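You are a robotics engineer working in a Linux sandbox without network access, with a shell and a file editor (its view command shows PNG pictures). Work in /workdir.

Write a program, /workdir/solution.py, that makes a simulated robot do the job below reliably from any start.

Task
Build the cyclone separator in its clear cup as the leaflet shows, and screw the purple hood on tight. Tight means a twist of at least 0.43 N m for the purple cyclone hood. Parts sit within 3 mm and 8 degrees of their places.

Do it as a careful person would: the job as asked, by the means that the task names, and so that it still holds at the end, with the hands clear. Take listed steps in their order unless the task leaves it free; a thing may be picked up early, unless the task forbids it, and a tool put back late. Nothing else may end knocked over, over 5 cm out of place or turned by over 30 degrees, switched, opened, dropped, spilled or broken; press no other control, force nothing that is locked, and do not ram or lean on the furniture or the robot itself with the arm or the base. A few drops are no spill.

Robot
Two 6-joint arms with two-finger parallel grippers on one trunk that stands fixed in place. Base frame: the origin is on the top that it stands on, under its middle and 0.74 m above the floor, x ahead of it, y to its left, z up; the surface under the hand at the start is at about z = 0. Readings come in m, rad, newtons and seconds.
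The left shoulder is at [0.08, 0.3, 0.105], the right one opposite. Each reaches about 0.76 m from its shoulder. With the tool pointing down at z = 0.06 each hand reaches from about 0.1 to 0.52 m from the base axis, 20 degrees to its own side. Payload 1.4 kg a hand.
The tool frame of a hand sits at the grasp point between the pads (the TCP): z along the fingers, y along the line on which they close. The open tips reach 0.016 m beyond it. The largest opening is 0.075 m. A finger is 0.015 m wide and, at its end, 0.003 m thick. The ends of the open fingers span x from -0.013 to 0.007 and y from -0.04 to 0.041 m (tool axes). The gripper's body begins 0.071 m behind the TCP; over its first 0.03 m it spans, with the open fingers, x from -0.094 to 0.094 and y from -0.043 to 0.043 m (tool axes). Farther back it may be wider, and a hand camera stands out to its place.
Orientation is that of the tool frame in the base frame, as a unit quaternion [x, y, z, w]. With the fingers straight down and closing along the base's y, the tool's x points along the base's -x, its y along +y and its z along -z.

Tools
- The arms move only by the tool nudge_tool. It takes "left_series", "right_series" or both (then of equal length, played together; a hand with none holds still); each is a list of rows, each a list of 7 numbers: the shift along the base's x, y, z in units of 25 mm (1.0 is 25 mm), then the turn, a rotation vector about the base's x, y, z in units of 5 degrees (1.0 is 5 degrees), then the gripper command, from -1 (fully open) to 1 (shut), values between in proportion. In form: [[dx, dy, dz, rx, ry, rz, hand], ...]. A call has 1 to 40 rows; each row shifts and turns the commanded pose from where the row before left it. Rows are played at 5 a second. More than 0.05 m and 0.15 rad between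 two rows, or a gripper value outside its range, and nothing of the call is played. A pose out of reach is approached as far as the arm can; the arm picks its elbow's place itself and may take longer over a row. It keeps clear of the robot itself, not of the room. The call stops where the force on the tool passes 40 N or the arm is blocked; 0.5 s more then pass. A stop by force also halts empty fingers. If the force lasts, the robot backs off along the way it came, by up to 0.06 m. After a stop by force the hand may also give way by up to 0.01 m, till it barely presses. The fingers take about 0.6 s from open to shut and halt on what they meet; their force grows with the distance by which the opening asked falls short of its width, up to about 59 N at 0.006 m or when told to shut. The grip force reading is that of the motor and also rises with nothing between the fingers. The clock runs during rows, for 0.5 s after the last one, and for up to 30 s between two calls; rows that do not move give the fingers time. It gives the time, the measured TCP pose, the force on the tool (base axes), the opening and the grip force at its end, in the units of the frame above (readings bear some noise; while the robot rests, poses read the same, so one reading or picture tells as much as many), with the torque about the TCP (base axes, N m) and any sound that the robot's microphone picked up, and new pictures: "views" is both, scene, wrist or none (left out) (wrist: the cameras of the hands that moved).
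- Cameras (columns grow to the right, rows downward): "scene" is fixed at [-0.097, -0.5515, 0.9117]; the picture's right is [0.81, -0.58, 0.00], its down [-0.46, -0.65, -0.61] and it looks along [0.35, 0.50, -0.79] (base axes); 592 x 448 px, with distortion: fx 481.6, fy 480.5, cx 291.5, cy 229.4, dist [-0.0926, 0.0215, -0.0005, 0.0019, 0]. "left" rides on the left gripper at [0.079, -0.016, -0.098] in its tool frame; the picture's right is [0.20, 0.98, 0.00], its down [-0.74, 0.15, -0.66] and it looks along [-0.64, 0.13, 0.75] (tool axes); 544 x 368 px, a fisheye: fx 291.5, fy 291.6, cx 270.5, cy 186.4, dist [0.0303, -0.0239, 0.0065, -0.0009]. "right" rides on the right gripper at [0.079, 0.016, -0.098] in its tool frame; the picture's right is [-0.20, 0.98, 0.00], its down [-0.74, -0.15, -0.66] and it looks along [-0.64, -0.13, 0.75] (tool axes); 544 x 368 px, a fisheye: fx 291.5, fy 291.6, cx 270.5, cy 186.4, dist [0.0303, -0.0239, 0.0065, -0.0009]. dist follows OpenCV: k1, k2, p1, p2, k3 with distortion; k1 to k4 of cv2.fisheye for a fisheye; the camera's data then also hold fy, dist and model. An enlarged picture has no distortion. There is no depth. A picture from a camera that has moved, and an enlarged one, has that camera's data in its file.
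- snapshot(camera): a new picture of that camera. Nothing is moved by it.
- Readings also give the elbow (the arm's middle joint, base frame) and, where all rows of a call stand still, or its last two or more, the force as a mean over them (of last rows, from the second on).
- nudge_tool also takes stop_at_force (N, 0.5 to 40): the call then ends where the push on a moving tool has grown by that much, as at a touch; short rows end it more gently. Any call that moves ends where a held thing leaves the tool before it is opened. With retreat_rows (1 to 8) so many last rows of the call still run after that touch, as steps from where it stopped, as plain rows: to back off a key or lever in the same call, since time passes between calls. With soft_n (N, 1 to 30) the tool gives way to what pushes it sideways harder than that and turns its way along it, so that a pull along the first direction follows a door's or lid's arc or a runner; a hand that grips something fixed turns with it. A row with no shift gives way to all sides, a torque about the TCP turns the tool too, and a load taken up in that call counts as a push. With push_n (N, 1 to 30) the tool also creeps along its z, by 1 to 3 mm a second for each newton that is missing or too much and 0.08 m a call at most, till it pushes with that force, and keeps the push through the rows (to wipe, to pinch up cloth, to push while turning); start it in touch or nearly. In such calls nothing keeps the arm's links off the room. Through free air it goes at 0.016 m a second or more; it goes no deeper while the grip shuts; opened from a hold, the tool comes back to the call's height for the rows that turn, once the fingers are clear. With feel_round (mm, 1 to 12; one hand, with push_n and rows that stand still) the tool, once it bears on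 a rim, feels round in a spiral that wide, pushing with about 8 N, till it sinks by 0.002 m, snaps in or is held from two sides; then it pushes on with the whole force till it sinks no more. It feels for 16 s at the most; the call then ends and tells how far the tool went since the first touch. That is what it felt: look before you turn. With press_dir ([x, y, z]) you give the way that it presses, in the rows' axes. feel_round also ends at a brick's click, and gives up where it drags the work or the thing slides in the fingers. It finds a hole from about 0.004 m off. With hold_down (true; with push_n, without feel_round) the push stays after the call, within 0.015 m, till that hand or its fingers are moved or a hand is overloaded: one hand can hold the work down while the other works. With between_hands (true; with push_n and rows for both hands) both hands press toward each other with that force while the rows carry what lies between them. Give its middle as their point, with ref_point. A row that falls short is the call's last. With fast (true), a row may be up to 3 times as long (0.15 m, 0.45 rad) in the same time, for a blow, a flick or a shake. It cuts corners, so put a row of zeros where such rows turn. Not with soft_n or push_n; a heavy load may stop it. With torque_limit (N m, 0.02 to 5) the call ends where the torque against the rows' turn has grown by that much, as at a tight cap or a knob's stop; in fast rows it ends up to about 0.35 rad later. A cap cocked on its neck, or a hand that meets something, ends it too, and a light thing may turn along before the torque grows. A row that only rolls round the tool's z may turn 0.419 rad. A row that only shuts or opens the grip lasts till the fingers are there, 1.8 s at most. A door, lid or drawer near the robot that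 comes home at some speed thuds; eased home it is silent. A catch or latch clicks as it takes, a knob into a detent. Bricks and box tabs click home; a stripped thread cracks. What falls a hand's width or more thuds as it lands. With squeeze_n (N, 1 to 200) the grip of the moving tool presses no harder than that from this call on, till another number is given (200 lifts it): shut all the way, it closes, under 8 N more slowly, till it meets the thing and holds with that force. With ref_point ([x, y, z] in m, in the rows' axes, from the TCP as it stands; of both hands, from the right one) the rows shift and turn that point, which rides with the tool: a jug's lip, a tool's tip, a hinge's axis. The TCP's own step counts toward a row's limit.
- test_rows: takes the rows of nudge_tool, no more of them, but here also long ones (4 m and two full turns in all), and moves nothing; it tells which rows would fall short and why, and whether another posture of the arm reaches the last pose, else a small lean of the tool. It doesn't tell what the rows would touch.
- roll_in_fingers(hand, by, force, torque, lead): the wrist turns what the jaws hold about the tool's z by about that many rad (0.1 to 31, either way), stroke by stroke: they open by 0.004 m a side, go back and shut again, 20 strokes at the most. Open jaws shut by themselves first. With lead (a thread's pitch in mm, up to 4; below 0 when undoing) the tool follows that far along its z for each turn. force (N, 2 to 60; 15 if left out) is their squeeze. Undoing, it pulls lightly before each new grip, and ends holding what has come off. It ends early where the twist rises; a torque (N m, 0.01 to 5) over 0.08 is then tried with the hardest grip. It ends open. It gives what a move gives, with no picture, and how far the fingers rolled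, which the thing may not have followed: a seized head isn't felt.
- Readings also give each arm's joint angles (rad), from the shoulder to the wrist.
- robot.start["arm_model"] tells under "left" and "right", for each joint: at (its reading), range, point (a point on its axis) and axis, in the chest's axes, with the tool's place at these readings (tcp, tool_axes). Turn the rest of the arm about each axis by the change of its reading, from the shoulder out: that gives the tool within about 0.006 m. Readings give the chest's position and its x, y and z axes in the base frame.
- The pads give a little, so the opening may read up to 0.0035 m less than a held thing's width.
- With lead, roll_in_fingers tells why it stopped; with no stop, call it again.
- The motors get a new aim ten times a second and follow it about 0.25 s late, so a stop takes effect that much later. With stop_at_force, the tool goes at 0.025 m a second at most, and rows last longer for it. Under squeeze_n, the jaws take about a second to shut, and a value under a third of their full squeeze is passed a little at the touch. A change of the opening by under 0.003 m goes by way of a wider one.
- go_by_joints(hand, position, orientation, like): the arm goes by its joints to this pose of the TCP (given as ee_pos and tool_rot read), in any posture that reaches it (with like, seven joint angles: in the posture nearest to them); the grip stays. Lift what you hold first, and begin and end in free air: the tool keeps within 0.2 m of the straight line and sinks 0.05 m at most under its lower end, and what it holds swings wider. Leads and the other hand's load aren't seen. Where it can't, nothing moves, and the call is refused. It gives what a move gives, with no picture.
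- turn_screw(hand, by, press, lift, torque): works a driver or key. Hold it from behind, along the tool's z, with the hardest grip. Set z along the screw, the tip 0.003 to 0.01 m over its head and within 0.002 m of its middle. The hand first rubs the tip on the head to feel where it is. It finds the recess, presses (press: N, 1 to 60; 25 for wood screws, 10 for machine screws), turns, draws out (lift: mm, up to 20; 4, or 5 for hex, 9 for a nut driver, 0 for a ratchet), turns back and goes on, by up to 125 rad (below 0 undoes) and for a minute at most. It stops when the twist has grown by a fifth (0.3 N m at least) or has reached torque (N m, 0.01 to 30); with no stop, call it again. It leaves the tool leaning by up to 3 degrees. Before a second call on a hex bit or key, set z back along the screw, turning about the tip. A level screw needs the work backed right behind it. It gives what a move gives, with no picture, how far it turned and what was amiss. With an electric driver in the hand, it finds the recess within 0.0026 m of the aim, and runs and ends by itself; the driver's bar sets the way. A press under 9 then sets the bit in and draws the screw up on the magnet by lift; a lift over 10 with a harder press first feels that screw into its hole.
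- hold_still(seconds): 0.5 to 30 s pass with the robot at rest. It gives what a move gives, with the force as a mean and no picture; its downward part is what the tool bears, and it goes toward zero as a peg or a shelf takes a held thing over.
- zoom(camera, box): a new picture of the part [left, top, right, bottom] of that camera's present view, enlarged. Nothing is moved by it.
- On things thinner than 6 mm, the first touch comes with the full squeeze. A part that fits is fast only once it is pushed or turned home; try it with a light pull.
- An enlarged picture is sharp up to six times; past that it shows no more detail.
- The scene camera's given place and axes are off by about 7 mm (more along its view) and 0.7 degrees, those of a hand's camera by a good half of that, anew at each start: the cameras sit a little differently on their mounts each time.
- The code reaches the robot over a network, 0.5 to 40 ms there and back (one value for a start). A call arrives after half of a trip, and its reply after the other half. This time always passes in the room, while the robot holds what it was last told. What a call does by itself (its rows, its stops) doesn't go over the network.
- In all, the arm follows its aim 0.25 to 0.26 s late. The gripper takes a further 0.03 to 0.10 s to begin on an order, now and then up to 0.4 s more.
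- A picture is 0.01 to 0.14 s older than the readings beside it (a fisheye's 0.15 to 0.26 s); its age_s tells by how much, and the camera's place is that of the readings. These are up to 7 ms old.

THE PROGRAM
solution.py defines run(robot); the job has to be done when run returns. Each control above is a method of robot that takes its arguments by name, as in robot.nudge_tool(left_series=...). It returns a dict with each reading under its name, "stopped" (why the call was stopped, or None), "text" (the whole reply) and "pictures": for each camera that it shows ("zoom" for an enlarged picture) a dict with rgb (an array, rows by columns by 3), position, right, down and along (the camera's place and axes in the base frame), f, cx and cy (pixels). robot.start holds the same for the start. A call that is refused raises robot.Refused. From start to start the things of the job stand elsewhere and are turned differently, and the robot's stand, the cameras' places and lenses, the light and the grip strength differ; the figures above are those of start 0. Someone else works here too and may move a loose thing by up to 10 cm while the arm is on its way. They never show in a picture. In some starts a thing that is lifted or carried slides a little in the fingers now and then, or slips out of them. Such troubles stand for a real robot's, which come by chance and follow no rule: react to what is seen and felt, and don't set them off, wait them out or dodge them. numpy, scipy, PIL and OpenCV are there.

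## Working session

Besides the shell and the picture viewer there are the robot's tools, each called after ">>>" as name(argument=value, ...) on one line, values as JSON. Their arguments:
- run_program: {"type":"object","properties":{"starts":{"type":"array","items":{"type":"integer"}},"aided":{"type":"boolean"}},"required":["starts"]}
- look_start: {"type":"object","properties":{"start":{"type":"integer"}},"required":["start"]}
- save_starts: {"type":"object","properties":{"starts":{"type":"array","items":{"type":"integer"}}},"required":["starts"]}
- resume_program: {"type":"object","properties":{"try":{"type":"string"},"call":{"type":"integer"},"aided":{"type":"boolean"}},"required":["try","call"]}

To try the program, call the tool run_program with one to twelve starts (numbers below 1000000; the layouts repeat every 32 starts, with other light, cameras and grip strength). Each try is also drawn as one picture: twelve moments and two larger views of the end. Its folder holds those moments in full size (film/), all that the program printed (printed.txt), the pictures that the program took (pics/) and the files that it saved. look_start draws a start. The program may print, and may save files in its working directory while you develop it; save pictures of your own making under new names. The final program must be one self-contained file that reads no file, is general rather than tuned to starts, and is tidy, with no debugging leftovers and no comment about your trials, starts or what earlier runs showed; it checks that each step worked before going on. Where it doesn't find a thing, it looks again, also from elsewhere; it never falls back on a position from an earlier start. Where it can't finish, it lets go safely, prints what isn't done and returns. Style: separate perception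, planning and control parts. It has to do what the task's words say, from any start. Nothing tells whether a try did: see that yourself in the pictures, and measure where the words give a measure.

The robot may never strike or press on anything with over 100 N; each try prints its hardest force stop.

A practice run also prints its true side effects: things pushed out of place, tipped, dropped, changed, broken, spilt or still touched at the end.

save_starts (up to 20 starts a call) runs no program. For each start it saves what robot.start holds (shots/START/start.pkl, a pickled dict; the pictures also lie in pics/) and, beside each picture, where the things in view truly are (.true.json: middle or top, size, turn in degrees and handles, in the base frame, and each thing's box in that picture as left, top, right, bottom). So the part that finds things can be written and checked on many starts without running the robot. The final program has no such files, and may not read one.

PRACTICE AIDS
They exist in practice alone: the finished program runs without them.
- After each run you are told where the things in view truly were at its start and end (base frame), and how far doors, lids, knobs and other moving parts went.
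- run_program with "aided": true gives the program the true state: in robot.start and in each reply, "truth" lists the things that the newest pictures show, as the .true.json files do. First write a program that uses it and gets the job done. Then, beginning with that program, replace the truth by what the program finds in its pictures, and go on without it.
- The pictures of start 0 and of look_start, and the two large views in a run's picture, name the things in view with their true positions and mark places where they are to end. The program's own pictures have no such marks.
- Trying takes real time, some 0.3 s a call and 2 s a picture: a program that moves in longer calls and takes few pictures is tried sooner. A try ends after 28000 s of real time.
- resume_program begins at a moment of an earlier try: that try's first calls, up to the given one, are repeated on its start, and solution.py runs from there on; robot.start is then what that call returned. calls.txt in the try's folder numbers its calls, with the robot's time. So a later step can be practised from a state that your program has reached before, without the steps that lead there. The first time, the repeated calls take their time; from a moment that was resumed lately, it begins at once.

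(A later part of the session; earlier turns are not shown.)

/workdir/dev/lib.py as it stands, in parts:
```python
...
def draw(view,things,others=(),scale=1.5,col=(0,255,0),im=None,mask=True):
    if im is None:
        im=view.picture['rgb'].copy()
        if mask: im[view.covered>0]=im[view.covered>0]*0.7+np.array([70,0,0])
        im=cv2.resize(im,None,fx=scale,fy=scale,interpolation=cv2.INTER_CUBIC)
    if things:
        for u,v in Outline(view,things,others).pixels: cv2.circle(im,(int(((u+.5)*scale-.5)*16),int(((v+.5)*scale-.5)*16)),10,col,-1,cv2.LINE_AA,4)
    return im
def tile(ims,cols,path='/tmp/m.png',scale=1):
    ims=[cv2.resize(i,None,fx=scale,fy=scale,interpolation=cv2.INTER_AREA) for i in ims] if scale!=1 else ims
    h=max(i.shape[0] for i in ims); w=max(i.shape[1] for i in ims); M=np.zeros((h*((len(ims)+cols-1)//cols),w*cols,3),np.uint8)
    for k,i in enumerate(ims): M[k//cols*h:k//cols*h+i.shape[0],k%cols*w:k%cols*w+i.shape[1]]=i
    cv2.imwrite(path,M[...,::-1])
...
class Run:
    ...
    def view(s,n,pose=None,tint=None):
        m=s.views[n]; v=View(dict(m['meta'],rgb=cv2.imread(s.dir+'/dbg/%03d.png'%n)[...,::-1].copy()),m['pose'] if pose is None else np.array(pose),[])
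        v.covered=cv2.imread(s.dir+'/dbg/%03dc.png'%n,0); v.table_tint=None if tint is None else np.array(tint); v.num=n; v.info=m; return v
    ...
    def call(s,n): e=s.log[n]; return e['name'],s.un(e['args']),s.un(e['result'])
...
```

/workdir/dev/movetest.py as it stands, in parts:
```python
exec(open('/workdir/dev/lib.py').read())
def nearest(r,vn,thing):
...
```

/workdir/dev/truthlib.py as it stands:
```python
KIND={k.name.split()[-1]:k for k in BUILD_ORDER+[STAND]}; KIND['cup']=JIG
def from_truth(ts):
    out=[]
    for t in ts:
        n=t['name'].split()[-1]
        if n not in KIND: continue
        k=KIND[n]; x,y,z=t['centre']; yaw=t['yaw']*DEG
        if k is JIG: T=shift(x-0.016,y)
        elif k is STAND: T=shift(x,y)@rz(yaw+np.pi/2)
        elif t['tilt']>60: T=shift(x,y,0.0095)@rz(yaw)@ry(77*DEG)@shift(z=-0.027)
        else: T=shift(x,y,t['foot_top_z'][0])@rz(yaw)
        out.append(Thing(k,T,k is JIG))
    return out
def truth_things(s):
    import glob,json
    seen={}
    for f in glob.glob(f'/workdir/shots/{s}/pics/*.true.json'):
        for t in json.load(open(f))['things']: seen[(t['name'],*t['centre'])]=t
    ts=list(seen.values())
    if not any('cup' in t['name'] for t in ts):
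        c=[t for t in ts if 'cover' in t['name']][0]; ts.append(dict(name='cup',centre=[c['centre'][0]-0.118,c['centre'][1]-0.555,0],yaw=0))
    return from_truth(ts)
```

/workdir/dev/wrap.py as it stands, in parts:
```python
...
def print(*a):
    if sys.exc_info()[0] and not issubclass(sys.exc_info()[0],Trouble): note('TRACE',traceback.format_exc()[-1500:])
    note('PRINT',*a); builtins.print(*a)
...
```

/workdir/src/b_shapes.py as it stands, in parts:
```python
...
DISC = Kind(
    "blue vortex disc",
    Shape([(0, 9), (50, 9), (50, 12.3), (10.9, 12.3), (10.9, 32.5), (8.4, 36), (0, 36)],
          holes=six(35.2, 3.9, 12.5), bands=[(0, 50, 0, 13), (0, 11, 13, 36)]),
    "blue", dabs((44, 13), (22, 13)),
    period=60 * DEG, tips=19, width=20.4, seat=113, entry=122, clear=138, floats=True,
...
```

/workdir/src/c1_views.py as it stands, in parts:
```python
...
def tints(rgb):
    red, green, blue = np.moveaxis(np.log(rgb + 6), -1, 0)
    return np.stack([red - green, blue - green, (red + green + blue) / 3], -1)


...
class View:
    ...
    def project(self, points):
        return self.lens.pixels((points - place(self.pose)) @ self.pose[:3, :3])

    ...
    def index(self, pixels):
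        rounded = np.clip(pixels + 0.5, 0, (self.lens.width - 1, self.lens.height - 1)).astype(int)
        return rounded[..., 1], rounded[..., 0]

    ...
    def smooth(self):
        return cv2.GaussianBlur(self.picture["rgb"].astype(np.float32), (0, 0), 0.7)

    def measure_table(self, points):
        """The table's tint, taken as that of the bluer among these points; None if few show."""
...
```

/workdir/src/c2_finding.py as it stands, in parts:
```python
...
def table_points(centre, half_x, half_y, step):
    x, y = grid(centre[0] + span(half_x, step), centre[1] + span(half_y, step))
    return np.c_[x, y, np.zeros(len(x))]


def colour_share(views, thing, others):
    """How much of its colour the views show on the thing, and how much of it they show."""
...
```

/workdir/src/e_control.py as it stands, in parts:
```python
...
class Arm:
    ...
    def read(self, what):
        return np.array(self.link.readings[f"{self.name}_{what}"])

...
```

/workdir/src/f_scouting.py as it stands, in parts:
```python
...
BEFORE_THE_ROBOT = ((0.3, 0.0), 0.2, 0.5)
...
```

>>> run_program(starts=[25,22,137,1024,1091,1045,1046,1078,1083,1089,1029,1036], aided=true)

```text
start 25: the program ran to its end; ended at 692 s after 552 calls; force stops 0; side effects: none; picture: runs/038_start25/film.png
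truly, at the start (base frame, m): grey dust tube middle [0.107, -0.059, 0.034], turned -12.0 degrees; orange dust skirt middle [0.378, 0.217, 0.014], turned 123.0 degrees; mesh shroud middle [0.364, 0.008, 0.025], turned -179.0 degrees; white cone deck middle [0.551, 0.202, 0.01], turned 160.0 degrees; yellow cyclone cone middle [0.148, -0.169, 0.027], turned 93.0 degrees; yellow cyclone cone middle [0.193, -0.276, 0.027], turned -176.0 degrees; yellow cyclone cone middle [0.179, -0.462, 0.027], turned 133.0 degrees; yellow cyclone cone middle [0.481, -0.476, 0.027], turned 162.0 degrees; yellow cyclone cone middle [0.417, -0.387, 0.027], turned 55.0 degrees; yellow cyclone cone middle [0.409, -0.487, 0.027], turned 94.0 degrees; blue vortex disc middle [0.439, -0.281, 0.018], turned 107.0 degrees; small pleated cartridge middle [0.303, -0.463, 0.015], turned 25.0 degrees; purple cyclone hood middle [0.594, -0.473, 0.053], turned -80.0 degrees; clear turbo brush cover middle [0.426, 0.42, 0.029], turned -90.0 degrees; red comb middle [0.302, 0.42, 0.024], turned -90.0 degrees; bearing block middle [0.247, 0.388, 0.022], turned -90.0 degrees
truly, at the end (base frame, m): grey dust tube middle [0.293, -0.134, 0.048], turned -53.0 degrees; orange dust skirt middle [0.293, -0.134, 0.059], turned 87.0 degrees; mesh shroud middle [0.293, -0.134, 0.084], turned 177.0 degrees; white cone deck middle [0.293, -0.135, 0.102], turned 150.0 degrees; yellow cyclone cone middle [0.263, -0.118, 0.095], turned 113.0 degrees; yellow cyclone cone middle [0.324, -0.118, 0.095], turned -115.0 degrees; yellow cyclone cone middle [0.293, -0.17, 0.095], turned 141.0 degrees; yellow cyclone cone middle [0.324, -0.153, 0.095], turned 24.0 degrees; yellow cyclone cone middle [0.263, -0.153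, 0.095], turned 157.0 degrees; blue vortex disc middle [0.294, -0.135, 0.131], turned 150.0 degrees; small pleated cartridge middle [0.294, -0.134, 0.141], turned 118.0 degrees; purple cyclone hood middle [0.292, -0.135, 0.132], turned -98.0 degrees; cone stand middle [0.282, -0.33, 0.02], turned -90.0 degrees; clear cyclone cup middle [0.308, -0.135, 0.049], turned -91.0 degrees
The white cone deck: it is no longer where it was seen.
end; to do: 0 tight True real 1490

start 22: the program ran to its end; ended at 605 s after 514 calls; force stops 0; side effects: none; picture: runs/038_start22/film.png
truly, at the start (base frame, m): grey dust tube middle [0.331, 0.188, 0.034], turned 82.0 degrees; orange dust skirt middle [0.253, 0.336, 0.014], turned -120.0 degrees; mesh shroud middle [0.459, 0.118, 0.025], turned -85.0 degrees; white cone deck middle [0.559, 0.268, 0.01], turned -177.0 degrees; yellow cyclone cone middle [0.299, -0.414, 0.027], turned 73.0 degrees; yellow cyclone cone middle [0.093, -0.08, 0.027], turned -133.0 degrees; yellow cyclone cone middle [0.475, -0.017, 0.027], turned -176.0 degrees; yellow cyclone cone middle [0.204, 0.096, 0.027], turned -10.0 degrees; yellow cyclone cone middle [0.453, -0.149, 0.027], turned -128.0 degrees; yellow cyclone cone middle [0.136, 0.02, 0.027], turned -1.0 degrees; blue vortex disc middle [0.412, -0.245, 0.018], turned 99.0 degrees; small pleated cartridge middle [0.185, -0.259, 0.015], turned 82.0 degrees; purple cyclone hood middle [0.603, -0.386, 0.053], turned -43.0 degrees; cone stand middle [0.282, -0.23, 0.02], turned -90.0 degrees; clear turbo brush cover middle [0.426, 0.52, 0.029], turned -90.0 degrees; red comb middle [0.302, 0.52, 0.024], turned -90.0 degrees
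truly, at the end (base frame, m): grey dust tube middle [0.292, -0.034, 0.048], turned 42.0 degrees; orange dust skirt middle [0.292, -0.034, 0.059], turned 139.0 degrees; mesh shroud middle [0.292, -0.034, 0.084], turned -120.0 degrees; yellow cyclone cone middle [0.322, -0.018, 0.095], turned 134.0 degrees; yellow cyclone cone middle [0.291, -0.07, 0.095], turned -169.0 degrees; yellow cyclone cone middle [0.322, -0.053, 0.095], turned -5.0 degrees; yellow cyclone cone middle [0.293, 0.0, 0.095], turned -23.0 degrees; small pleated cartridge middle [0.291, -0.036, 0.141], turned 144.0 degrees; purple cyclone hood middle [0.292, -0.035, 0.132], turned -62.0 degrees; cone stand middle [0.282, -0.23, 0.02], turned -90.0 degrees
end; to do: 0 tight True real 1367

start 137: the program ran to its end; ended at 650 s after 594 calls; force stops 0; side effects: none; picture: runs/038_start137/film.png
truly, at the start (base frame, m): grey dust tube middle [0.385, -0.108, 0.034], turned 92.0 degrees; orange dust skirt middle [0.192, 0.265, 0.014], turned -68.0 degrees; mesh shroud middle [0.368, 0.081, 0.025], turned -141.0 degrees; white cone deck middle [0.37, 0.27, 0.01], turned -105.0 degrees; yellow cyclone cone middle [0.086, -0.421, 0.027], turned -63.0 degrees; yellow cyclone cone middle [0.093, -0.088, 0.027], turned 128.0 degrees; yellow cyclone cone middle [0.26, -0.437, 0.027], turned -42.0 degrees; yellow cyclone cone middle [0.168, -0.451, 0.027], turned -90.0 degrees; yellow cyclone cone middle [0.117, -0.027, 0.027], turned 86.0 degrees; yellow cyclone cone middle [0.426, -0.305, 0.027], turned 148.0 degrees; blue vortex disc middle [0.394, -0.219, 0.018], turned -6.0 degrees; small pleated cartridge middle [0.019, -0.157, 0.015], turned 22.0 degrees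; purple cyclone hood middle [0.44, -0.426, 0.053], turned -28.0 degrees; cone stand middle [0.232, -0.28, 0.02], turned -90.0 degrees; clear turbo brush cover middle [0.376, 0.47, 0.029], turned -90.0 degrees; red comb middle [0.252, 0.47, 0.024], turned -90.0 degrees
truly, at the end (base frame, m): grey dust tube middle [0.242, -0.085, 0.048], turned 112.0 degrees; orange dust skirt middle [0.242, -0.086, 0.059], turned -150.0 degrees; mesh shroud middle [0.242, -0.085, 0.084], turned -170.0 degrees; white cone deck middle [0.243, -0.085, 0.102], turned -149.0 degrees; yellow cyclone cone middle [0.213, -0.068, 0.095], turned -150.0 degrees; yellow cyclone cone middle [0.212, -0.103, 0.095], turned 31.0 degrees; yellow cyclone cone middle [0.242, -0.05, 0.095], turned 41.0 degrees; yellow cyclone cone middle [0.273, -0.103, 0.095], turned 144.0 degrees; yellow cyclone cone middle [0.243, -0.12, 0.095], turned -121.0 degrees; blue vortex disc middle [0.243, -0.086, 0.131], turned 30.0 degrees; small pleated cartridge middle [0.243, -0.086, 0.141], turned 11.0 degrees; purple cyclone hood middle [0.242, -0.085, 0.132], turned -42.0 degrees; red comb middle [0.252, 0.47, 0.024], turned -90.0 degrees; bearing block middle [0.197, 0.438, 0.022], turned -90.0 degrees; comb board middle [0.222, 0.47, 0.011], turned -90.0 degrees; clear turbo brush cover middle [0.376, 0.47, 0.029], turned -90.0 degrees
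The mesh shroud: the left arm was stopped: stopped in row 8 (left hand): the held thing left the tool; the commanded pose is now the measured one.
end; to do: 0 tight True real 1491

start 1024: the program ran to its end; ended at 620 s after 524 calls; force stops 0; side effects: none; picture: runs/038_start1024/film.png
truly, at the start (base frame, m): grey dust tube middle [0.443, 0.103, 0.034], turned 120.0 degrees; orange dust skirt middle [0.258, 0.349, 0.014], turned 76.0 degrees; mesh shroud middle [0.442, 0.268, 0.025], turned 62.0 degrees; white cone deck middle [0.455, 0.441, 0.01], turned 142.0 degrees; yellow cyclone cone middle [0.076, -0.092, 0.027], turned 170.0 degrees; yellow cyclone cone middle [0.217, 0.243, 0.027], turned 12.0 degrees; yellow cyclone cone middle [0.13, 0.036, 0.027], turned -100.0 degrees; yellow cyclone cone middle [0.346, -0.145, 0.027], turned 173.0 degrees; yellow cyclone cone middle [0.172, -0.335, 0.027], turned -73.0 degrees; yellow cyclone cone middle [0.445, 0.02, 0.027], turned 63.0 degrees; blue vortex disc middle [0.427, -0.1, 0.018], turned -90.0 degrees; small pleated cartridge middle [0.301, -0.335, 0.015], turned 140.0 degrees; purple cyclone hood middle [0.489, -0.269, 0.053], turned -121.0 degrees; cone stand middle [0.282, -0.13, 0.02], turned -90.0 degrees; clear cyclone cup middle [0.308, 0.065, 0.049], turned -90.0 degrees; cyclone leaflet middle [0.636, 0.065, 0.133], turned -90.0 degrees
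truly, at the end (base frame, m): grey dust tube middle [0.292, 0.065, 0.048], turned 105.0 degrees; orange dust skirt middle [0.292, 0.065, 0.059], turned -40.0 degrees; mesh shroud middle [0.293, 0.065, 0.084], turned 12.0 degrees; yellow cyclone cone middle [0.292, 0.1, 0.095], turned -126.0 degrees; yellow cyclone cone middle [0.262, 0.048, 0.095], turned -158.0 degrees; blue vortex disc middle [0.291, 0.065, 0.131], turned -90.0 degrees; small pleated cartridge middle [0.292, 0.065, 0.141], turned -75.0 degrees; purple cyclone hood middle [0.292, 0.065, 0.132], turned -157.0 degrees; bearing block middle [0.247, 0.588, 0.022], turned -90.0 degrees; red comb middle [0.302, 0.62, 0.024], turned -90.0 degrees; comb board middle [0.272, 0.62, 0.011], turned -90.0 degrees; bearing block middle [0.247, 0.652, 0.022], turned -90.0 degrees; clear turbo brush cover middle [0.426, 0.62, 0.029], turned -90.0 degrees
The orange dust skirt: it is no longer where it was seen.
end; to do: 0 tight True real 1388

start 1091: the program ran to its end; ended at 585 s after 547 calls; force stops 0; side effects: none; picture: runs/038_start1091/film.png
truly, at the start (base frame, m): grey dust tube middle [0.327, 0.025, 0.034], turned 104.0 degrees; orange dust skirt middle [0.182, 0.111, 0.014], turned -179.0 degrees; mesh shroud middle [0.458, 0.053, 0.025], turned -87.0 degrees; white cone deck middle [0.449, 0.196, 0.01], turned -93.0 degrees; yellow cyclone cone middle [0.468, -0.098, 0.027], turned 21.0 degrees; yellow cyclone cone middle [0.159, -0.08, 0.027], turned 69.0 degrees; yellow cyclone cone middle [0.333, -0.483, 0.027], turned -73.0 degrees; yellow cyclone cone middle [0.441, -0.18, 0.027], turned 83.0 degrees; yellow cyclone cone middle [0.254, 0.026, 0.027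], turned 12.0 degrees; yellow cyclone cone middle [0.39, -0.437, 0.027], turned 19.0 degrees; blue vortex disc middle [0.41, -0.277, 0.018], turned -3.0 degrees; small pleated cartridge middle [0.14, -0.484, 0.015], turned 50.0 degrees; purple cyclone hood middle [0.545, -0.478, 0.053], turned 52.0 degrees; clear turbo brush cover middle [0.426, 0.42, 0.029], turned -90.0 degrees; cone stand middle [0.282, -0.33, 0.02], turned -90.0 degrees; red comb middle [0.302, 0.42, 0.024], turned -90.0 degrees
truly, at the end (base frame, m): grey dust tube middle [0.292, -0.135, 0.048], turned 94.0 degrees; orange dust skirt middle [0.292, -0.135, 0.059], turned 112.0 degrees; mesh shroud middle [0.292, -0.134, 0.084], turned -120.0 degrees; yellow cyclone cone middle [0.323, -0.153, 0.095], turned 45.0 degrees; yellow cyclone cone middle [0.293, -0.099, 0.095], turned 50.0 degrees; yellow cyclone cone middle [0.323, -0.118, 0.095], turned -9.0 degrees; small pleated cartridge middle [0.293, -0.134, 0.141], turned 175.0 degrees; purple cyclone hood middle [0.292, -0.134, 0.132], turned 22.0 degrees; red comb middle [0.302, 0.42, 0.024], turned -90.0 degrees; comb board middle [0.272, 0.42, 0.011], turned -90.0 degrees; cone stand middle [0.282, -0.33, 0.02], turned -90.0 degrees; clear turbo brush cover middle [0.426, 0.42, 0.029], turned -90.0 degrees; turbo brush shell middle [0.308, 0.645, 0.026], turned -90.0 degrees; clear cyclone cup middle [0.308, -0.135, 0.049], turned -91.0 degrees
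end; to do: 0 tight True real 1411

start 1045: the program ran to its end; ended at 591 s after 577 calls; force stops 0; side effects: none; picture: runs/038_start1045/film.png
truly, at the start (base frame, m): grey dust tube middle [0.282, -0.183, 0.034], turned -74.0 degrees; orange dust skirt middle [0.132, -0.118, 0.014], turned 84.0 degrees; mesh shroud middle [0.424, -0.151, 0.025], turned 87.0 degrees; white cone deck middle [0.446, 0.018, 0.01], turned -131.0 degrees; yellow cyclone cone middle [0.086, -0.475, 0.027], turned 172.0 degrees; yellow cyclone cone middle [0.428, -0.63, 0.027], turned 102.0 degrees; yellow cyclone cone middle [0.238, -0.426, 0.027], turned 87.0 degrees; yellow cyclone cone middle [0.093, -0.518, 0.027], turned 14.0 degrees; yellow cyclone cone middle [0.486, -0.39, 0.027], turned 95.0 degrees; yellow cyclone cone middle [0.144, -0.629, 0.027], turned 72.0 degrees; blue vortex disc middle [0.442, -0.491, 0.018], turned -78.0 degrees; small pleated cartridge middle [0.149, -0.37, 0.015], turned 103.0 degrees; purple cyclone hood middle [0.587, -0.662, 0.053], turned 58.0 degrees; clear turbo brush cover middle [0.426, 0.22, 0.029], turned -90.0 degrees; red comb middle [0.302, 0.22, 0.024], turned -90.0 degrees; cone stand middle [0.282, -0.53, 0.02], turned -90.0 degrees
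truly, at the end (base frame, m): grey dust tube middle [0.293, -0.335, 0.048], turned -114.0 degrees; orange dust skirt middle [0.294, -0.334, 0.059], turned 23.0 degrees; mesh shroud middle [0.293, -0.335, 0.084], turned 38.0 degrees; white cone deck middle [0.294, -0.335, 0.102], turned -152.0 degrees; yellow cyclone cone middle [0.325, -0.317, 0.095], turned -64.0 degrees; yellow cyclone cone middle [0.264, -0.316, 0.095], turned -175.0 degrees; yellow cyclone cone middle [0.324, -0.353, 0.095], turned 133.0 degrees; yellow cyclone cone middle [0.263, -0.351, 0.095], turned 130.0 degrees; yellow cyclone cone middle [0.293, -0.369, 0.095], turned 73.0 degrees; yellow cyclone cone middle [0.295, -0.299, 0.095], turned -155.0 degrees; blue vortex disc middle [0.294, -0.335, 0.131], turned -92.0 degrees; small pleated cartridge middle [0.294, -0.334, 0.141], turned 17.0 degrees; purple cyclone hood middle [0.292, -0.335, 0.132], turned -4.0 degrees; bearing block middle [0.247, 0.252, 0.022], turned -90.0 degrees; red comb middle [0.302, 0.22, 0.024], turned -90.0 degrees; comb board middle [0.272, 0.22, 0.011], turned -90.0 degrees
The blue vortex disc: it is no longer where it was seen.
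The blue vortex disc: it is no longer where it was seen.
end; to do: 0 tight True real 1370

start 1046: the program ran to its end; ended at 624 s after 559 calls; force stops 0; side effects: none; picture: runs/038_start1046/film.png
truly, at the start (base frame, m): grey dust tube middle [0.331, 0.188, 0.034], turned 82.0 degrees; orange dust skirt middle [0.253, 0.336, 0.014], turned -120.0 degrees; mesh shroud middle [0.459, 0.118, 0.025], turned -85.0 degrees; white cone deck middle [0.559, 0.268, 0.01], turned -177.0 degrees; yellow cyclone cone middle [0.299, -0.414, 0.027], turned 73.0 degrees; yellow cyclone cone middle [0.093, -0.08, 0.027], turned -133.0 degrees; yellow cyclone cone middle [0.475, -0.017, 0.027], turned -176.0 degrees; yellow cyclone cone middle [0.204, 0.096, 0.027], turned -10.0 degrees; yellow cyclone cone middle [0.453, -0.149, 0.027], turned -128.0 degrees; yellow cyclone cone middle [0.136, 0.02, 0.027], turned -1.0 degrees; blue vortex disc middle [0.412, -0.245, 0.018], turned 99.0 degrees; small pleated cartridge middle [0.185, -0.259, 0.015], turned 82.0 degrees; purple cyclone hood middle [0.603, -0.386, 0.053], turned -43.0 degrees; cone stand middle [0.282, -0.23, 0.02], turned -90.0 degrees; clear turbo brush cover middle [0.426, 0.52, 0.029], turned -90.0 degrees; red comb middle [0.302, 0.52, 0.024], turned -90.0 degrees
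truly, at the end (base frame, m): grey dust tube middle [0.292, -0.034, 0.048], turned 43.0 degrees; orange dust skirt middle [0.292, -0.034, 0.059], turned 128.0 degrees; mesh shroud middle [0.292, -0.035, 0.084], turned -122.0 degrees; white cone deck middle [0.291, -0.035, 0.102], turned 149.0 degrees; yellow cyclone cone middle [0.322, -0.018, 0.095], turned 140.0 degrees; yellow cyclone cone middle [0.291, 0.0, 0.095], turned -139.0 degrees; yellow cyclone cone middle [0.261, -0.017, 0.095], turned 15.0 degrees; yellow cyclone cone middle [0.26, -0.052, 0.095], turned -94.0 degrees; yellow cyclone cone middle [0.321, -0.053, 0.095], turned 20.0 degrees; blue vortex disc middle [0.292, -0.035, 0.131], turned 149.0 degrees; small pleated cartridge middle [0.292, -0.035, 0.141], turned 145.0 degrees; purple cyclone hood middle [0.292, -0.035, 0.132], turned -61.0 degrees; small brush roll middle [0.262, 0.97, 0.034], turned -90.0 degrees; turbo brush shell middle [0.308, 0.745, 0.026], turned -90.0 degrees; green turbine middle [0.343, 0.971, 0.034], turned -90.0 degrees; axle board middle [0.357, 0.97, 0.019], turned -90.0 degrees
end; to do: 0 tight True real 1381

start 1078: the program ran to its end; ended at 629 s after 525 calls; force stops 0; side effects: none; picture: runs/038_start1078/film.png
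truly, at the start (base frame, m): grey dust tube middle [0.331, 0.188, 0.034], turned 82.0 degrees; orange dust skirt middle [0.253, 0.336, 0.014], turned -120.0 degrees; mesh shroud middle [0.459, 0.118, 0.025], turned -85.0 degrees; white cone deck middle [0.559, 0.268, 0.01], turned -177.0 degrees; yellow cyclone cone middle [0.299, -0.414, 0.027], turned 73.0 degrees; yellow cyclone cone middle [0.093, -0.08, 0.027], turned -133.0 degrees; yellow cyclone cone middle [0.475, -0.017, 0.027], turned -176.0 degrees; yellow cyclone cone middle [0.204, 0.096, 0.027], turned -10.0 degrees; yellow cyclone cone middle [0.453, -0.149, 0.027], turned -128.0 degrees; yellow cyclone cone middle [0.136, 0.02, 0.027], turned -1.0 degrees; blue vortex disc middle [0.412, -0.245, 0.018], turned 99.0 degrees; small pleated cartridge middle [0.185, -0.259, 0.015], turned 82.0 degrees; purple cyclone hood middle [0.603, -0.386, 0.053], turned -43.0 degrees; cone stand middle [0.282, -0.23, 0.02], turned -90.0 degrees; clear turbo brush cover middle [0.426, 0.52, 0.029], turned -90.0 degrees; red comb middle [0.302, 0.52, 0.024], turned -90.0 degrees
truly, at the end (base frame, m): grey dust tube middle [0.292, -0.034, 0.048], turned 44.0 degrees; orange dust skirt middle [0.292, -0.034, 0.059], turned -179.0 degrees; mesh shroud middle [0.293, -0.035, 0.084], turned -124.0 degrees; white cone deck middle [0.293, -0.035, 0.102], turned 149.0 degrees; yellow cyclone cone middle [0.323, -0.019, 0.095], turned 146.0 degrees; yellow cyclone cone middle [0.294, 0.0, 0.095], turned -155.0 degrees; yellow cyclone cone middle [0.263, -0.052, 0.095], turned -150.0 degrees; yellow cyclone cone middle [0.323, -0.053, 0.095], turned 23.0 degrees; yellow cyclone cone middle [0.293, -0.071, 0.095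], turned -81.0 degrees; yellow cyclone cone middle [0.264, -0.018, 0.095], turned 30.0 degrees; blue vortex disc middle [0.293, -0.036, 0.131], turned 149.0 degrees; small pleated cartridge middle [0.293, -0.036, 0.141], turned 144.0 degrees; purple cyclone hood middle [0.292, -0.035, 0.132], turned -60.0 degrees; cone stand middle [0.282, -0.23, 0.02], turned -90.0 degrees
The grey dust tube: it is no longer where it was seen.
end; to do: 0 tight True real 1344

start 1083: the program ran to its end; ended at 630 s after 545 calls; force stops 0; side effects: none; picture: runs/038_start1083/film.png
truly, at the start (base frame, m): grey dust tube middle [0.165, 0.006, 0.034], turned 59.0 degrees; orange dust skirt middle [0.347, 0.306, 0.014], turned 68.0 degrees; mesh shroud middle [0.341, 0.139, 0.025], turned -96.0 degrees; white cone deck middle [0.577, 0.285, 0.01], turned 122.0 degrees; yellow cyclone cone middle [0.159, -0.277, 0.027], turned 46.0 degrees; yellow cyclone cone middle [0.1, -0.066, 0.027], turned 38.0 degrees; yellow cyclone cone middle [0.188, -0.215, 0.027], turned -81.0 degrees; yellow cyclone cone middle [0.37, -0.193, 0.01], turned 76.0 degrees; yellow cyclone cone middle [0.303, -0.35, 0.027], turned 85.0 degrees; yellow cyclone cone middle [0.357, -0.236, 0.027], turned 66.0 degrees; blue vortex disc middle [0.46, -0.193, 0.018], turned -111.0 degrees; small pleated cartridge middle [0.394, -0.423, 0.015], turned 164.0 degrees; purple cyclone hood middle [0.535, -0.375, 0.053], turned -8.0 degrees; cone stand middle [0.282, -0.23, 0.02], turned -90.0 degrees; clear turbo brush cover middle [0.426, 0.52, 0.029], turned -90.0 degrees; red comb middle [0.302, 0.52, 0.024], turned -90.0 degrees
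truly, at the end (base frame, m): grey dust tube middle [0.292, -0.034, 0.048], turned 30.0 degrees; orange dust skirt middle [0.292, -0.034, 0.059], turned -3.0 degrees; mesh shroud middle [0.292, -0.034, 0.084], turned -119.0 degrees; white cone deck middle [0.292, -0.034, 0.102], turned 89.0 degrees; yellow cyclone cone middle [0.322, -0.052, 0.095], turned 77.0 degrees; yellow cyclone cone middle [0.293, 0.001, 0.095], turned -33.0 degrees; yellow cyclone cone middle [0.262, -0.051, 0.095], turned 142.0 degrees; yellow cyclone cone middle [0.292, -0.069, 0.095], turned -170.0 degrees; blue vortex disc middle [0.293, -0.035, 0.131], turned -91.0 degrees; small pleated cartridge middle [0.293, -0.035, 0.141], turned -135.0 degrees; purple cyclone hood middle [0.292, -0.035, 0.132], turned -30.0 degrees; cone stand middle [0.282, -0.23, 0.02], turned -90.0 degrees
end; to do: 0 tight True real 1377

start 1089: the program ran to its end; ended at 620 s after 513 calls; force stops 0; side effects: none; picture: runs/038_start1089/film.png
truly, at the start (base frame, m): grey dust tube middle [0.121, 0.157, 0.034], turned 168.0 degrees; orange dust skirt middle [0.305, 0.355, 0.014], turned -91.0 degrees; mesh shroud middle [0.427, 0.204, 0.025], turned 89.0 degrees; white cone deck middle [0.513, 0.387, 0.01], turned -168.0 degrees; yellow cyclone cone middle [0.175, -0.056, 0.027], turned 97.0 degrees; yellow cyclone cone middle [0.143, -0.105, 0.027], turned -144.0 degrees; yellow cyclone cone middle [0.385, -0.05, 0.027], turned -128.0 degrees; yellow cyclone cone middle [0.455, 0.013, 0.027], turned 110.0 degrees; yellow cyclone cone middle [0.224, -0.223, 0.027], turned -16.0 degrees; yellow cyclone cone middle [0.207, -0.099, 0.027], turned -172.0 degrees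; blue vortex disc middle [0.41, -0.153, 0.018], turned 11.0 degrees; small pleated cartridge middle [0.354, -0.299, 0.015], turned -63.0 degrees; purple cyclone hood middle [0.578, -0.291, 0.053], turned -22.0 degrees; cone stand middle [0.282, -0.13, 0.02], turned -90.0 degrees; clear cyclone cup middle [0.308, 0.065, 0.049], turned -90.0 degrees; cyclone leaflet middle [0.636, 0.065, 0.133], turned -90.0 degrees
truly, at the end (base frame, m): grey dust tube middle [0.292, 0.066, 0.048], turned 149.0 degrees; orange dust skirt middle [0.292, 0.066, 0.059], turned -173.0 degrees; mesh shroud middle [0.293, 0.065, 0.084], turned 57.0 degrees; white cone deck middle [0.293, 0.064, 0.102], turned 150.0 degrees; yellow cyclone cone middle [0.323, 0.047, 0.095], turned -100.0 degrees; yellow cyclone cone middle [0.293, 0.1, 0.095], turned 90.0 degrees; yellow cyclone cone middle [0.293, 0.029, 0.095], turned -3.0 degrees; yellow cyclone cone middle [0.323, 0.082, 0.095], turned -125.0 degrees; blue vortex disc middle [0.293, 0.065, 0.131], turned 30.0 degrees; small pleated cartridge middle [0.294, 0.065, 0.141], turned -3.0 degrees; purple cyclone hood middle [0.292, 0.065, 0.132], turned -35.0 degrees; bearing block middle [0.247, 0.588, 0.022], turned -90.0 degrees; red comb middle [0.302, 0.62, 0.024], turned -90.0 degrees; comb board middle [0.272, 0.62, 0.011], turned -90.0 degrees; bearing block middle [0.247, 0.652, 0.022], turned -90.0 degrees; clear turbo brush cover middle [0.426, 0.62, 0.029], turned -90.0 degrees
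The orange dust skirt: it is no longer where it was seen.
end; to do: 0 tight True real 1395

start 1029: the program ran to its end; ended at 597 s after 482 calls; force stops 0; side effects: none; picture: runs/038_start1029/film.png
truly, at the start (base frame, m): grey dust tube middle [0.158, 0.11, 0.034], turned -7.0 degrees; orange dust skirt middle [0.302, 0.127, 0.014], turned 72.0 degrees; mesh shroud middle [0.456, 0.15, 0.025], turned 175.0 degrees; white cone deck middle [0.459, 0.338, 0.01], turned -84.0 degrees; yellow cyclone cone middle [0.496, -0.063, 0.027], turned -76.0 degrees; yellow cyclone cone middle [0.457, 0.016, 0.027], turned 127.0 degrees; yellow cyclone cone middle [0.209, -0.373, 0.027], turned -106.0 degrees; yellow cyclone cone middle [0.172, -0.13, 0.027], turned -39.0 degrees; yellow cyclone cone middle [0.278, -0.398, 0.027], turned -56.0 degrees; yellow cyclone cone middle [0.421, -0.06, 0.027], turned 158.0 degrees; blue vortex disc middle [0.423, -0.184, 0.018], turned 141.0 degrees; small pleated cartridge middle [0.066, -0.118, 0.015], turned 73.0 degrees; purple cyclone hood middle [0.537, -0.363, 0.053], turned -148.0 degrees; cone stand middle [0.282, -0.23, 0.02], turned -90.0 degrees; clear turbo brush cover middle [0.426, 0.52, 0.029], turned -90.0 degrees; red comb middle [0.302, 0.52, 0.024], turned -90.0 degrees
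truly, at the end (base frame, m): grey dust tube middle [0.292, -0.034, 0.048], turned -31.0 degrees; orange dust skirt middle [0.292, -0.035, 0.059], turned 33.0 degrees; mesh shroud middle [0.293, -0.035, 0.084], turned 131.0 degrees; blue vortex disc middle [0.293, -0.034, 0.131], turned 149.0 degrees; small pleated cartridge middle [0.293, -0.034, 0.141], turned 121.0 degrees; purple cyclone hood middle [0.292, -0.035, 0.132], turned 172.0 degrees; bearing block middle [0.247, 0.488, 0.022], turned -90.0 degrees; red comb middle [0.302, 0.52, 0.024], turned -90.0 degrees; bearing block middle [0.247, 0.552, 0.022], turned -90.0 degrees; comb board middle [0.272, 0.52, 0.011], turned -90.0 degrees; clear turbo brush cover middle [0.426, 0.52, 0.029], turned -90.0 degrees; cone stand middle [0.282, -0.23, 0.02], turned -90.0 degrees; turbo brush shell middle [0.308, 0.745, 0.026], turned -90.0 degrees
The mesh shroud: it is no longer where it was seen.
end; to do: 0 tight True real 1199

start 1036: the program ran to its end; ended at 595 s after 465 calls; force stops 0; side effects: none; picture: runs/038_start1036/film.png
truly, at the start (base frame, m): grey dust tube middle [0.474, -0.184, 0.034], turned 171.0 degrees; orange dust skirt middle [0.244, 0.003, 0.014], turned -26.0 degrees; mesh shroud middle [0.422, -0.061, 0.025], turned -84.0 degrees; white cone deck middle [0.517, 0.125, 0.01], turned 144.0 degrees; yellow cyclone cone middle [0.5, -0.253, 0.027], turned -47.0 degrees; yellow cyclone cone middle [0.181, -0.402, 0.027], turned -168.0 degrees; yellow cyclone cone middle [0.378, -0.52, 0.027], turned -162.0 degrees; yellow cyclone cone middle [0.189, -0.332, 0.027], turned 11.0 degrees; yellow cyclone cone middle [0.12, -0.618, 0.027], turned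 -102.0 degrees; blue vortex disc middle [0.402, -0.382, 0.018], turned -95.0 degrees; small pleated cartridge middle [0.303, -0.611, 0.015], turned 146.0 degrees; purple cyclone hood middle [0.509, -0.574, 0.053], turned 15.0 degrees; clear turbo brush cover middle [0.426, 0.32, 0.029], turned -90.0 degrees; red comb middle [0.302, 0.32, 0.024], turned -90.0 degrees; clear cyclone cup middle [0.308, -0.235, 0.049], turned -90.0 degrees; comb board middle [0.272, 0.32, 0.011], turned -90.0 degrees
truly, at the end (base frame, m): grey dust tube middle [0.293, -0.235, 0.048], turned 174.0 degrees; orange dust skirt middle [0.293, -0.234, 0.059], turned -51.0 degrees; mesh shroud middle [0.293, -0.235, 0.084], turned -119.0 degrees; white cone deck middle [0.293, -0.235, 0.102], turned 89.0 degrees; purple cyclone hood middle [0.292, -0.235, 0.132], turned -24.0 degrees; cone stand middle [0.282, -0.43, 0.02], turned -90.0 degrees; red comb middle [0.302, 0.32, 0.024], turned -90.0 degrees; comb board middle [0.272, 0.32, 0.011], turned -90.0 degrees; bearing block middle [0.247, 0.288, 0.022], turned -90.0 degrees; clear turbo brush cover middle [0.426, 0.32, 0.029], turned -90.0 degrees; clear cyclone cup middle [0.308, -0.235, 0.049], turned -91.0 degrees
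end; to do: 0 tight True real 1353
```

```bash
cd /workdir; for d in runs/038_*; do echo "$d: $(grep -h 'clear_view' $d/notes.txt | sed 's/.*real [0-9]* //' | tr '\n' ';') $(grep -h '== survey' $d/notes.txt | sed 's/.*real [0-9]* //')"; grep -h "MOVED\|TRACE" $d/notes.txt | cut -c1-170; grep -h -B3 "PRINT.*no longer" $d/notes.txt | grep "measure_loose\|LEFT" | cut -c1-200; grep -h "== tighten" $d/notes.txt | sed 's/.*turned/   turned/'; done; cat /tmp/plan.txt
```

```text
runs/038_start1024: [0, 3] hidden 0.15; base [6.4 -0.9 0.0] true offset [7.0 -0.5 0.0 0.0 0.0 -0.1]
 123.1 #98 measure_loose v49 0.3s skirt sup 0.05 n 623 moved [6.9 12.7 -1.9 1.4 -0.7 -0.0] err[43.7 -21.5 -2.2] tilt 1.6/0 true[222 385 14]
   turned 450 last 0.66 base 0.09
runs/038_start1029:  base [0.6 5.0 0.0] true offset [2.4 2.9 0.0 0.0 0.0 1.2]
 146.4 #128 measure_loose v40 0.3s shroud sup 0.11 n 678 moved [-13.1 -6.4 -6.4 0.2 0.2 0.0] err[61.5 -34.0 -5.8] tilt 0.3/0 true[381 178 25]
   turned 451 last 0.73 base 0.07
runs/038_start1036:  base [0.5 16.9 0.0] true offset [1.2 18.5 0.0 0.0 0.0 -0.1]
   turned 466 last 0.73 base 0.08
runs/038_start1045: [0, 0] hidden 0.05;[0, 0] hidden 0.05;[0, 3] hidden 0.04; base [8.3 21.7 0.0] true offset [7.8 20.2 0.0 0.0 0.0 -0.2]
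 384.0 #300 measure_loose v175 0.3s disc sup 0.75 n 493 moved [-2.5 0.6 2.2 0.1 0.1 0.4] err[-0.2 0.3 1.0] tilt 0.0/0 yaw 0.2 true[442 -491 18]
 384.0 #301 has_left v175 0.0s blue vortex disc LEFT
 400.8 #310 measure_loose v185 0.3s disc sup 0.75 n 501 moved [0.3 0.0 1.7 -0.4 0.1 0.2] err[0.7 -1.6 0.8] tilt 0.2/0 yaw 0.1 true[442 -491 18]
 400.8 #311 has_left v185 0.0s blue vortex disc LEFT
   turned 452 last 0.66 base 0.08
runs/038_start1046: [3, 0] hidden 0.18;[2, 0] hidden 0.34; base [-10.8 1.7 0.0] true offset [-9.9 2.2 0.0 0.0 0.0 0.0]
   turned 453 last 0.66 base 0.10
runs/038_start1078: [3, 0] hidden 0.13; base [-22.7 -23.2 0.0] true offset [-23.1 -21.7 0.0 0.0 0.0 -0.5]
 100.2 #65 measure_loose v39 0.4s tube sup 0.16 n 419 moved [12.6 -9.8 1.3 0.6 -0.2 -0.0] err[-60.0 -27.9 1.0] tilt 0.6/0 true[404 206 34]
   turned 453 last 0.80 base 0.10
runs/038_start1083: [3, 0] hidden 0.13; base [-7.2 -14.5 0.0] true offset [-6.8 -13.5 0.0 0.0 0.0 -0.6]
   turned 458 last 0.68 base 0.08
runs/038_start1089: [0, 3] hidden 0.15; base [12.3 -1.5 0.0] true offset [13.5 -1.4 0.0 0.0 0.0 -0.4]
 120.5 #101 measure_loose v49 0.3s skirt sup 0.02 n 605 moved [9.1 8.7 0.5 -0.1 0.2 0.0] err[92.0 46.0 0.2] tilt 0.3/0 true[223 320 14]
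   turned 457 last 0.74 base 0.10
runs/038_start1091: [0, 3] hidden 0.27;[0, 0] hidden 0.46; base [-8.5 -20.2 0.0] true offset [-9.2 -19.7 0.0 0.0 0.0 -0.3]
   turned 449 last 0.68 base 0.09
runs/038_start137: [0, 2] hidden 0.36;[0, 0] hidden 0.46;[0, 2] hidden 0.36; base [1.4 -13.5 0.0] true offset [1.4 -12.8 0.0 0.0 0.0 -0.1]
   turned 446 last 0.62 base 0.07
runs/038_start22: [3, 0] hidden 0.14; base [5.5 -36.8 0.0] true offset [5.0 -34.5 0.0 0.0 0.0 -0.7]
   turned 453 last 0.65 base 0.06
runs/038_start25: [3, 0] hidden 0.14; base [13.2 23.7 0.0] true offset [7.1 15.3 0.0 0.0 0.0 0.1]
 272.8 #164 measure_loose v77 0.3s deck sup 0.18 n 748 moved [10.6 -0.2 2.6 0.7 -0.7 -0.1] err[41.1 47.2 2.8] tilt 1.1/0 yaw -3.1 true[522 155 10]
   turned 451 last 0.71 base 0.08
L1024 [292.  65.] r2 l1 r1 l1 l7 r12 screw left 21 10s
L1025 [292.  65.] l0 r2 l0 r1 l8 r8 screw left 21 11s
L1026 [292. -85.] r1 l2 r1 r4 l7 r14 screw right 21 9s
L1027 [ 292. -135.] r0 r0 r1 l2 l7 r8 screw right 17 9s
L1028 [292. -35.] r1 l0 l0 r7 l7 l15> l11 screw right 21 15s
L1029 [292. -35.] r1 l1 r1 r2 r7 l7 screw right 21 9s
L1030 [ 292. -135.] r1 r0 r0 r7 l7 r9 screw right 17 10s
L1031 [292.  65.] r1 l1 r0 l2 r7 l7 screw left 21 11s
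L1032 [292.  15.] l1 r1 l0 r1 l7 r8 screw left 21 10s
L1033 [242. -85.] r0 r7 l0 r7 l7 cone:missing screw left 21 17s
L1034 [ 292. -335.] r0 r1 r1 r7 r8 r10 screw right 17 18s
L1035 [292. -35.] r0 l1 l0 r1 r7 l8 screw right 21 17s
L1036 [ 292. -235.] r1 r1 r1 r8 r8 cone:missing screw right 17 16s
L1037 [ 292. -335.] r0 r1 r0 r7 r10 r11 screw right 17 12s
L1038 [292.  65.] l1 r1 l0 l1 r7 l9 screw left 21 43s
L1039 [292. -85.] r1 r1 l1 r0 l7 r7 cart:l5 screw right 21 43s
L1040 [ 292. -335.] r1 r1 r3 r10 r10 r17 screw right 17 12s
L1041 [ 292. -135.] r0 r1 r0 l3 r8 r9 screw right 17 14s
L1042 [292. -85.] r1 l1 r1 r0 l8 r8 screw right 21 11s
L1043 [ 292. -135.] r1 r1 r1 r2 l8 r9 screw right 17 12s
L1044 [292.  15.] l0 r1 r0 r1 r7 l7 screw left 21 14s
L1045 [ 292. -335.] r0 r1 r1 r7 r9 r10 cart:r10 hood:r4 screw right 17 8s
L1046 [292. -35.] r1 l1 r0 l1 l7 r7 cart:r4 screw right 21 11s
L1047 [ 292. -235.] deck:l4 r0 r1 r1 r10 r11 r11> r11 screw right 17 14s
L1048 [ 292. -235.] r0 r1 r0 r7 r9 r12 screw right 17 8s
L1049 [ 292. -135.] r0 r1 r0 r1 l8 r8 screw right 17 12s
L1050 [292. -35.] l0 r0 r0 r7 l9 r13 screw right 21 10s
L1051 [292. -35.] r0 r6 l0 l8 r10 r15 screw right 21 12s
```

```bash
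cd /workdir; cat > /tmp/t4.py <<'EOF'
exec(open('/workdir/dev/lib.py').read())
r=Run('38.1045'); ims=[]
for e in r.log:
    if e['name']=='has_left':
        _,(views,thing,others),res=r.call(e['n'])
        if thing.kind is DISC:
            v=views[0]; w=r.view(v.num-1); t=tints(v.smooth[v.index(v.project(thing.dabs))])-v.table_tint
            print(e['n'],res,'table',v.table_tint,'disc',np.median(t,0),colour_share(views,thing,others)); ims+= [draw(w,[],scale=1),draw(v,[thing],others,scale=0.68)]
tile(ims,2)
EOF
python3 /tmp/t4.py
```

```text
301 True table [-0.544  0.471  4.338] disc [-0.027  0.024  0.16 ] (np.float64(0.0021808966994285583), np.float64(1.0))
311 True table [-0.51   0.458  4.425] disc [-0.017  0.026 -0.008] (np.float64(0.003425035004814466), np.float64(1.0))
321 False table [-0.227  0.079  4.53 ] disc [-0.351  0.424 -0.107] (np.float64(0.7839202880859375), np.float64(1.0))
```

View /tmp/m.png

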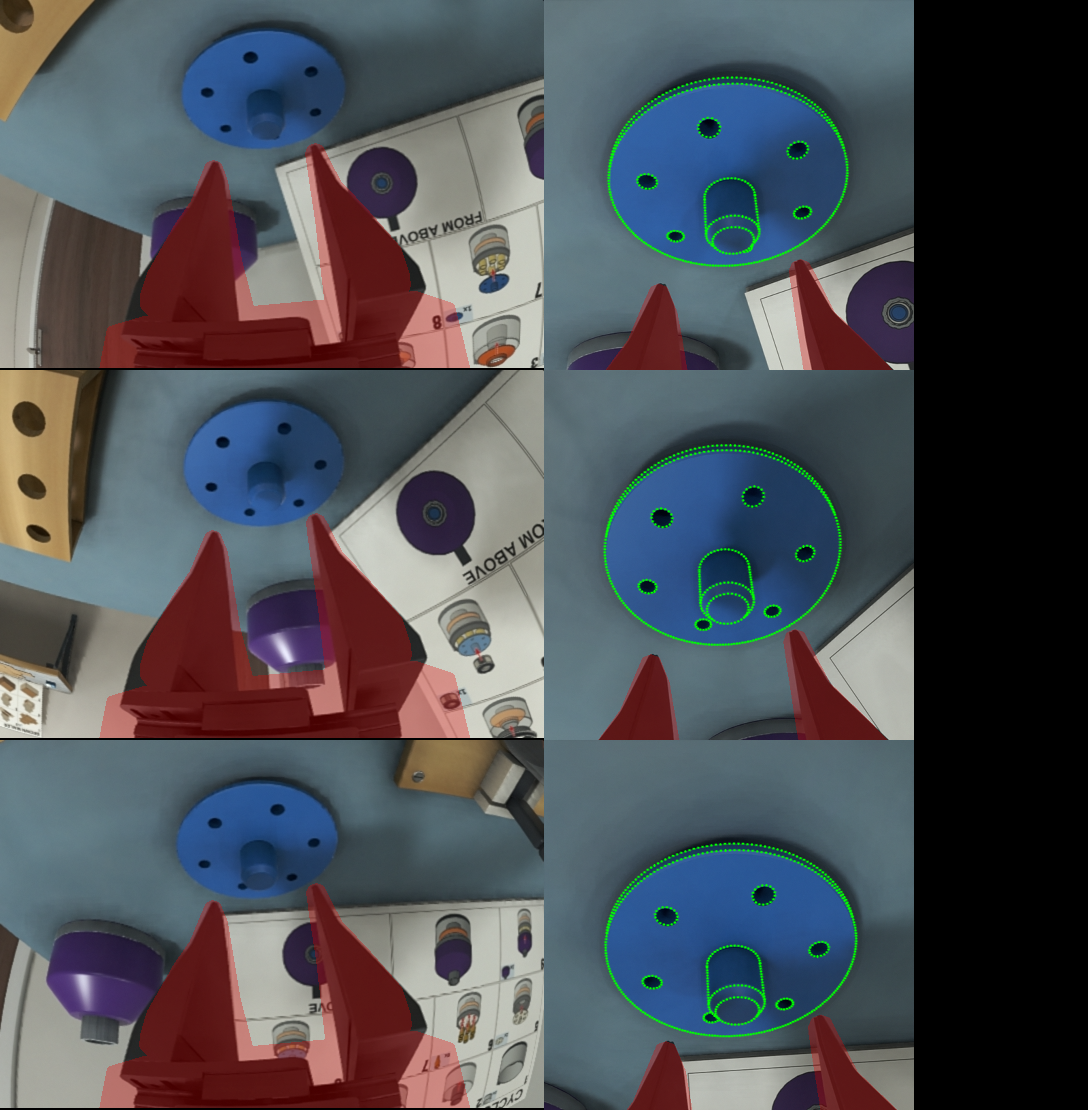

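```bash
cd /workdir; cat > /tmp/t5.py <<'EOF'
exec(open('/workdir/dev/lib.py').read())
for name in ('38.1045','38.25','38.1089','38.137'):
    r=Run(name); T={}
    for m in r.views:
        if m['meta'].get('model'):
            v=r.view(m['num']); t=v.measure_table(table_points(*BEFORE_THE_ROBOT,0.012))
            if t is not None: T.setdefault(m['camera'],[]).append(t)
    for c,t in T.items():
        t=np.array(t); d=t-np.median(t,0); print(name,c,len(t),np.median(t,0),'p80 dev',np.percentile(abs(d),80,0),'max',abs(d).max(0))
EOF
python3 /tmp/t5.py
```

```text
38.1045 scene 3 [-0.17   0.043  4.757] p80 dev [0.002 0.001 0.054] max [0.003 0.002 0.086]
38.1045 left 6 [-0.175  0.044  4.693] p80 dev [0.017 0.006 0.144] max [0.019 0.006 0.161]
38.1045 right 22 [-0.216  0.069  4.685] p80 dev [0.166 0.193 0.151] max [0.353 0.424 0.346]
38.25 scene 1 [-0.153  0.085  4.678] p80 dev [0. 0. 0.] max [0. 0. 0.]
38.25 left 13 [-0.149  0.081  4.597] p80 dev [0.011 0.006 0.065] max [0.033 0.02  0.158]
38.25 right 18 [-0.145  0.052  4.66 ] p80 dev [0.01  0.007 0.094] max [0.018 0.017 0.177]
38.1089 scene 1 [-0.194  0.113  4.898] p80 dev [0. 0. 0.] max [0. 0. 0.]
38.1089 right 11 [-0.207  0.132  4.899] p80 dev [0.014 0.008 0.102] max [0.05  0.021 0.213]
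38.1089 left 15 [-0.217  0.142  4.85 ] p80 dev [0.012 0.004 0.069] max [0.017 0.006 0.102]
38.137 scene 3 [-0.212  0.106  4.761] p80 dev [0.    0.001 0.001] max [0.    0.001 0.001]
38.137 left 14 [-0.151  0.094  4.688] p80 dev [0.016 0.009 0.082] max [0.116 0.057 0.25 ]
38.137 right 13 [-0.185  0.096  4.67 ] p80 dev [0.01  0.006 0.087] max [0.035 0.011 0.335]
```

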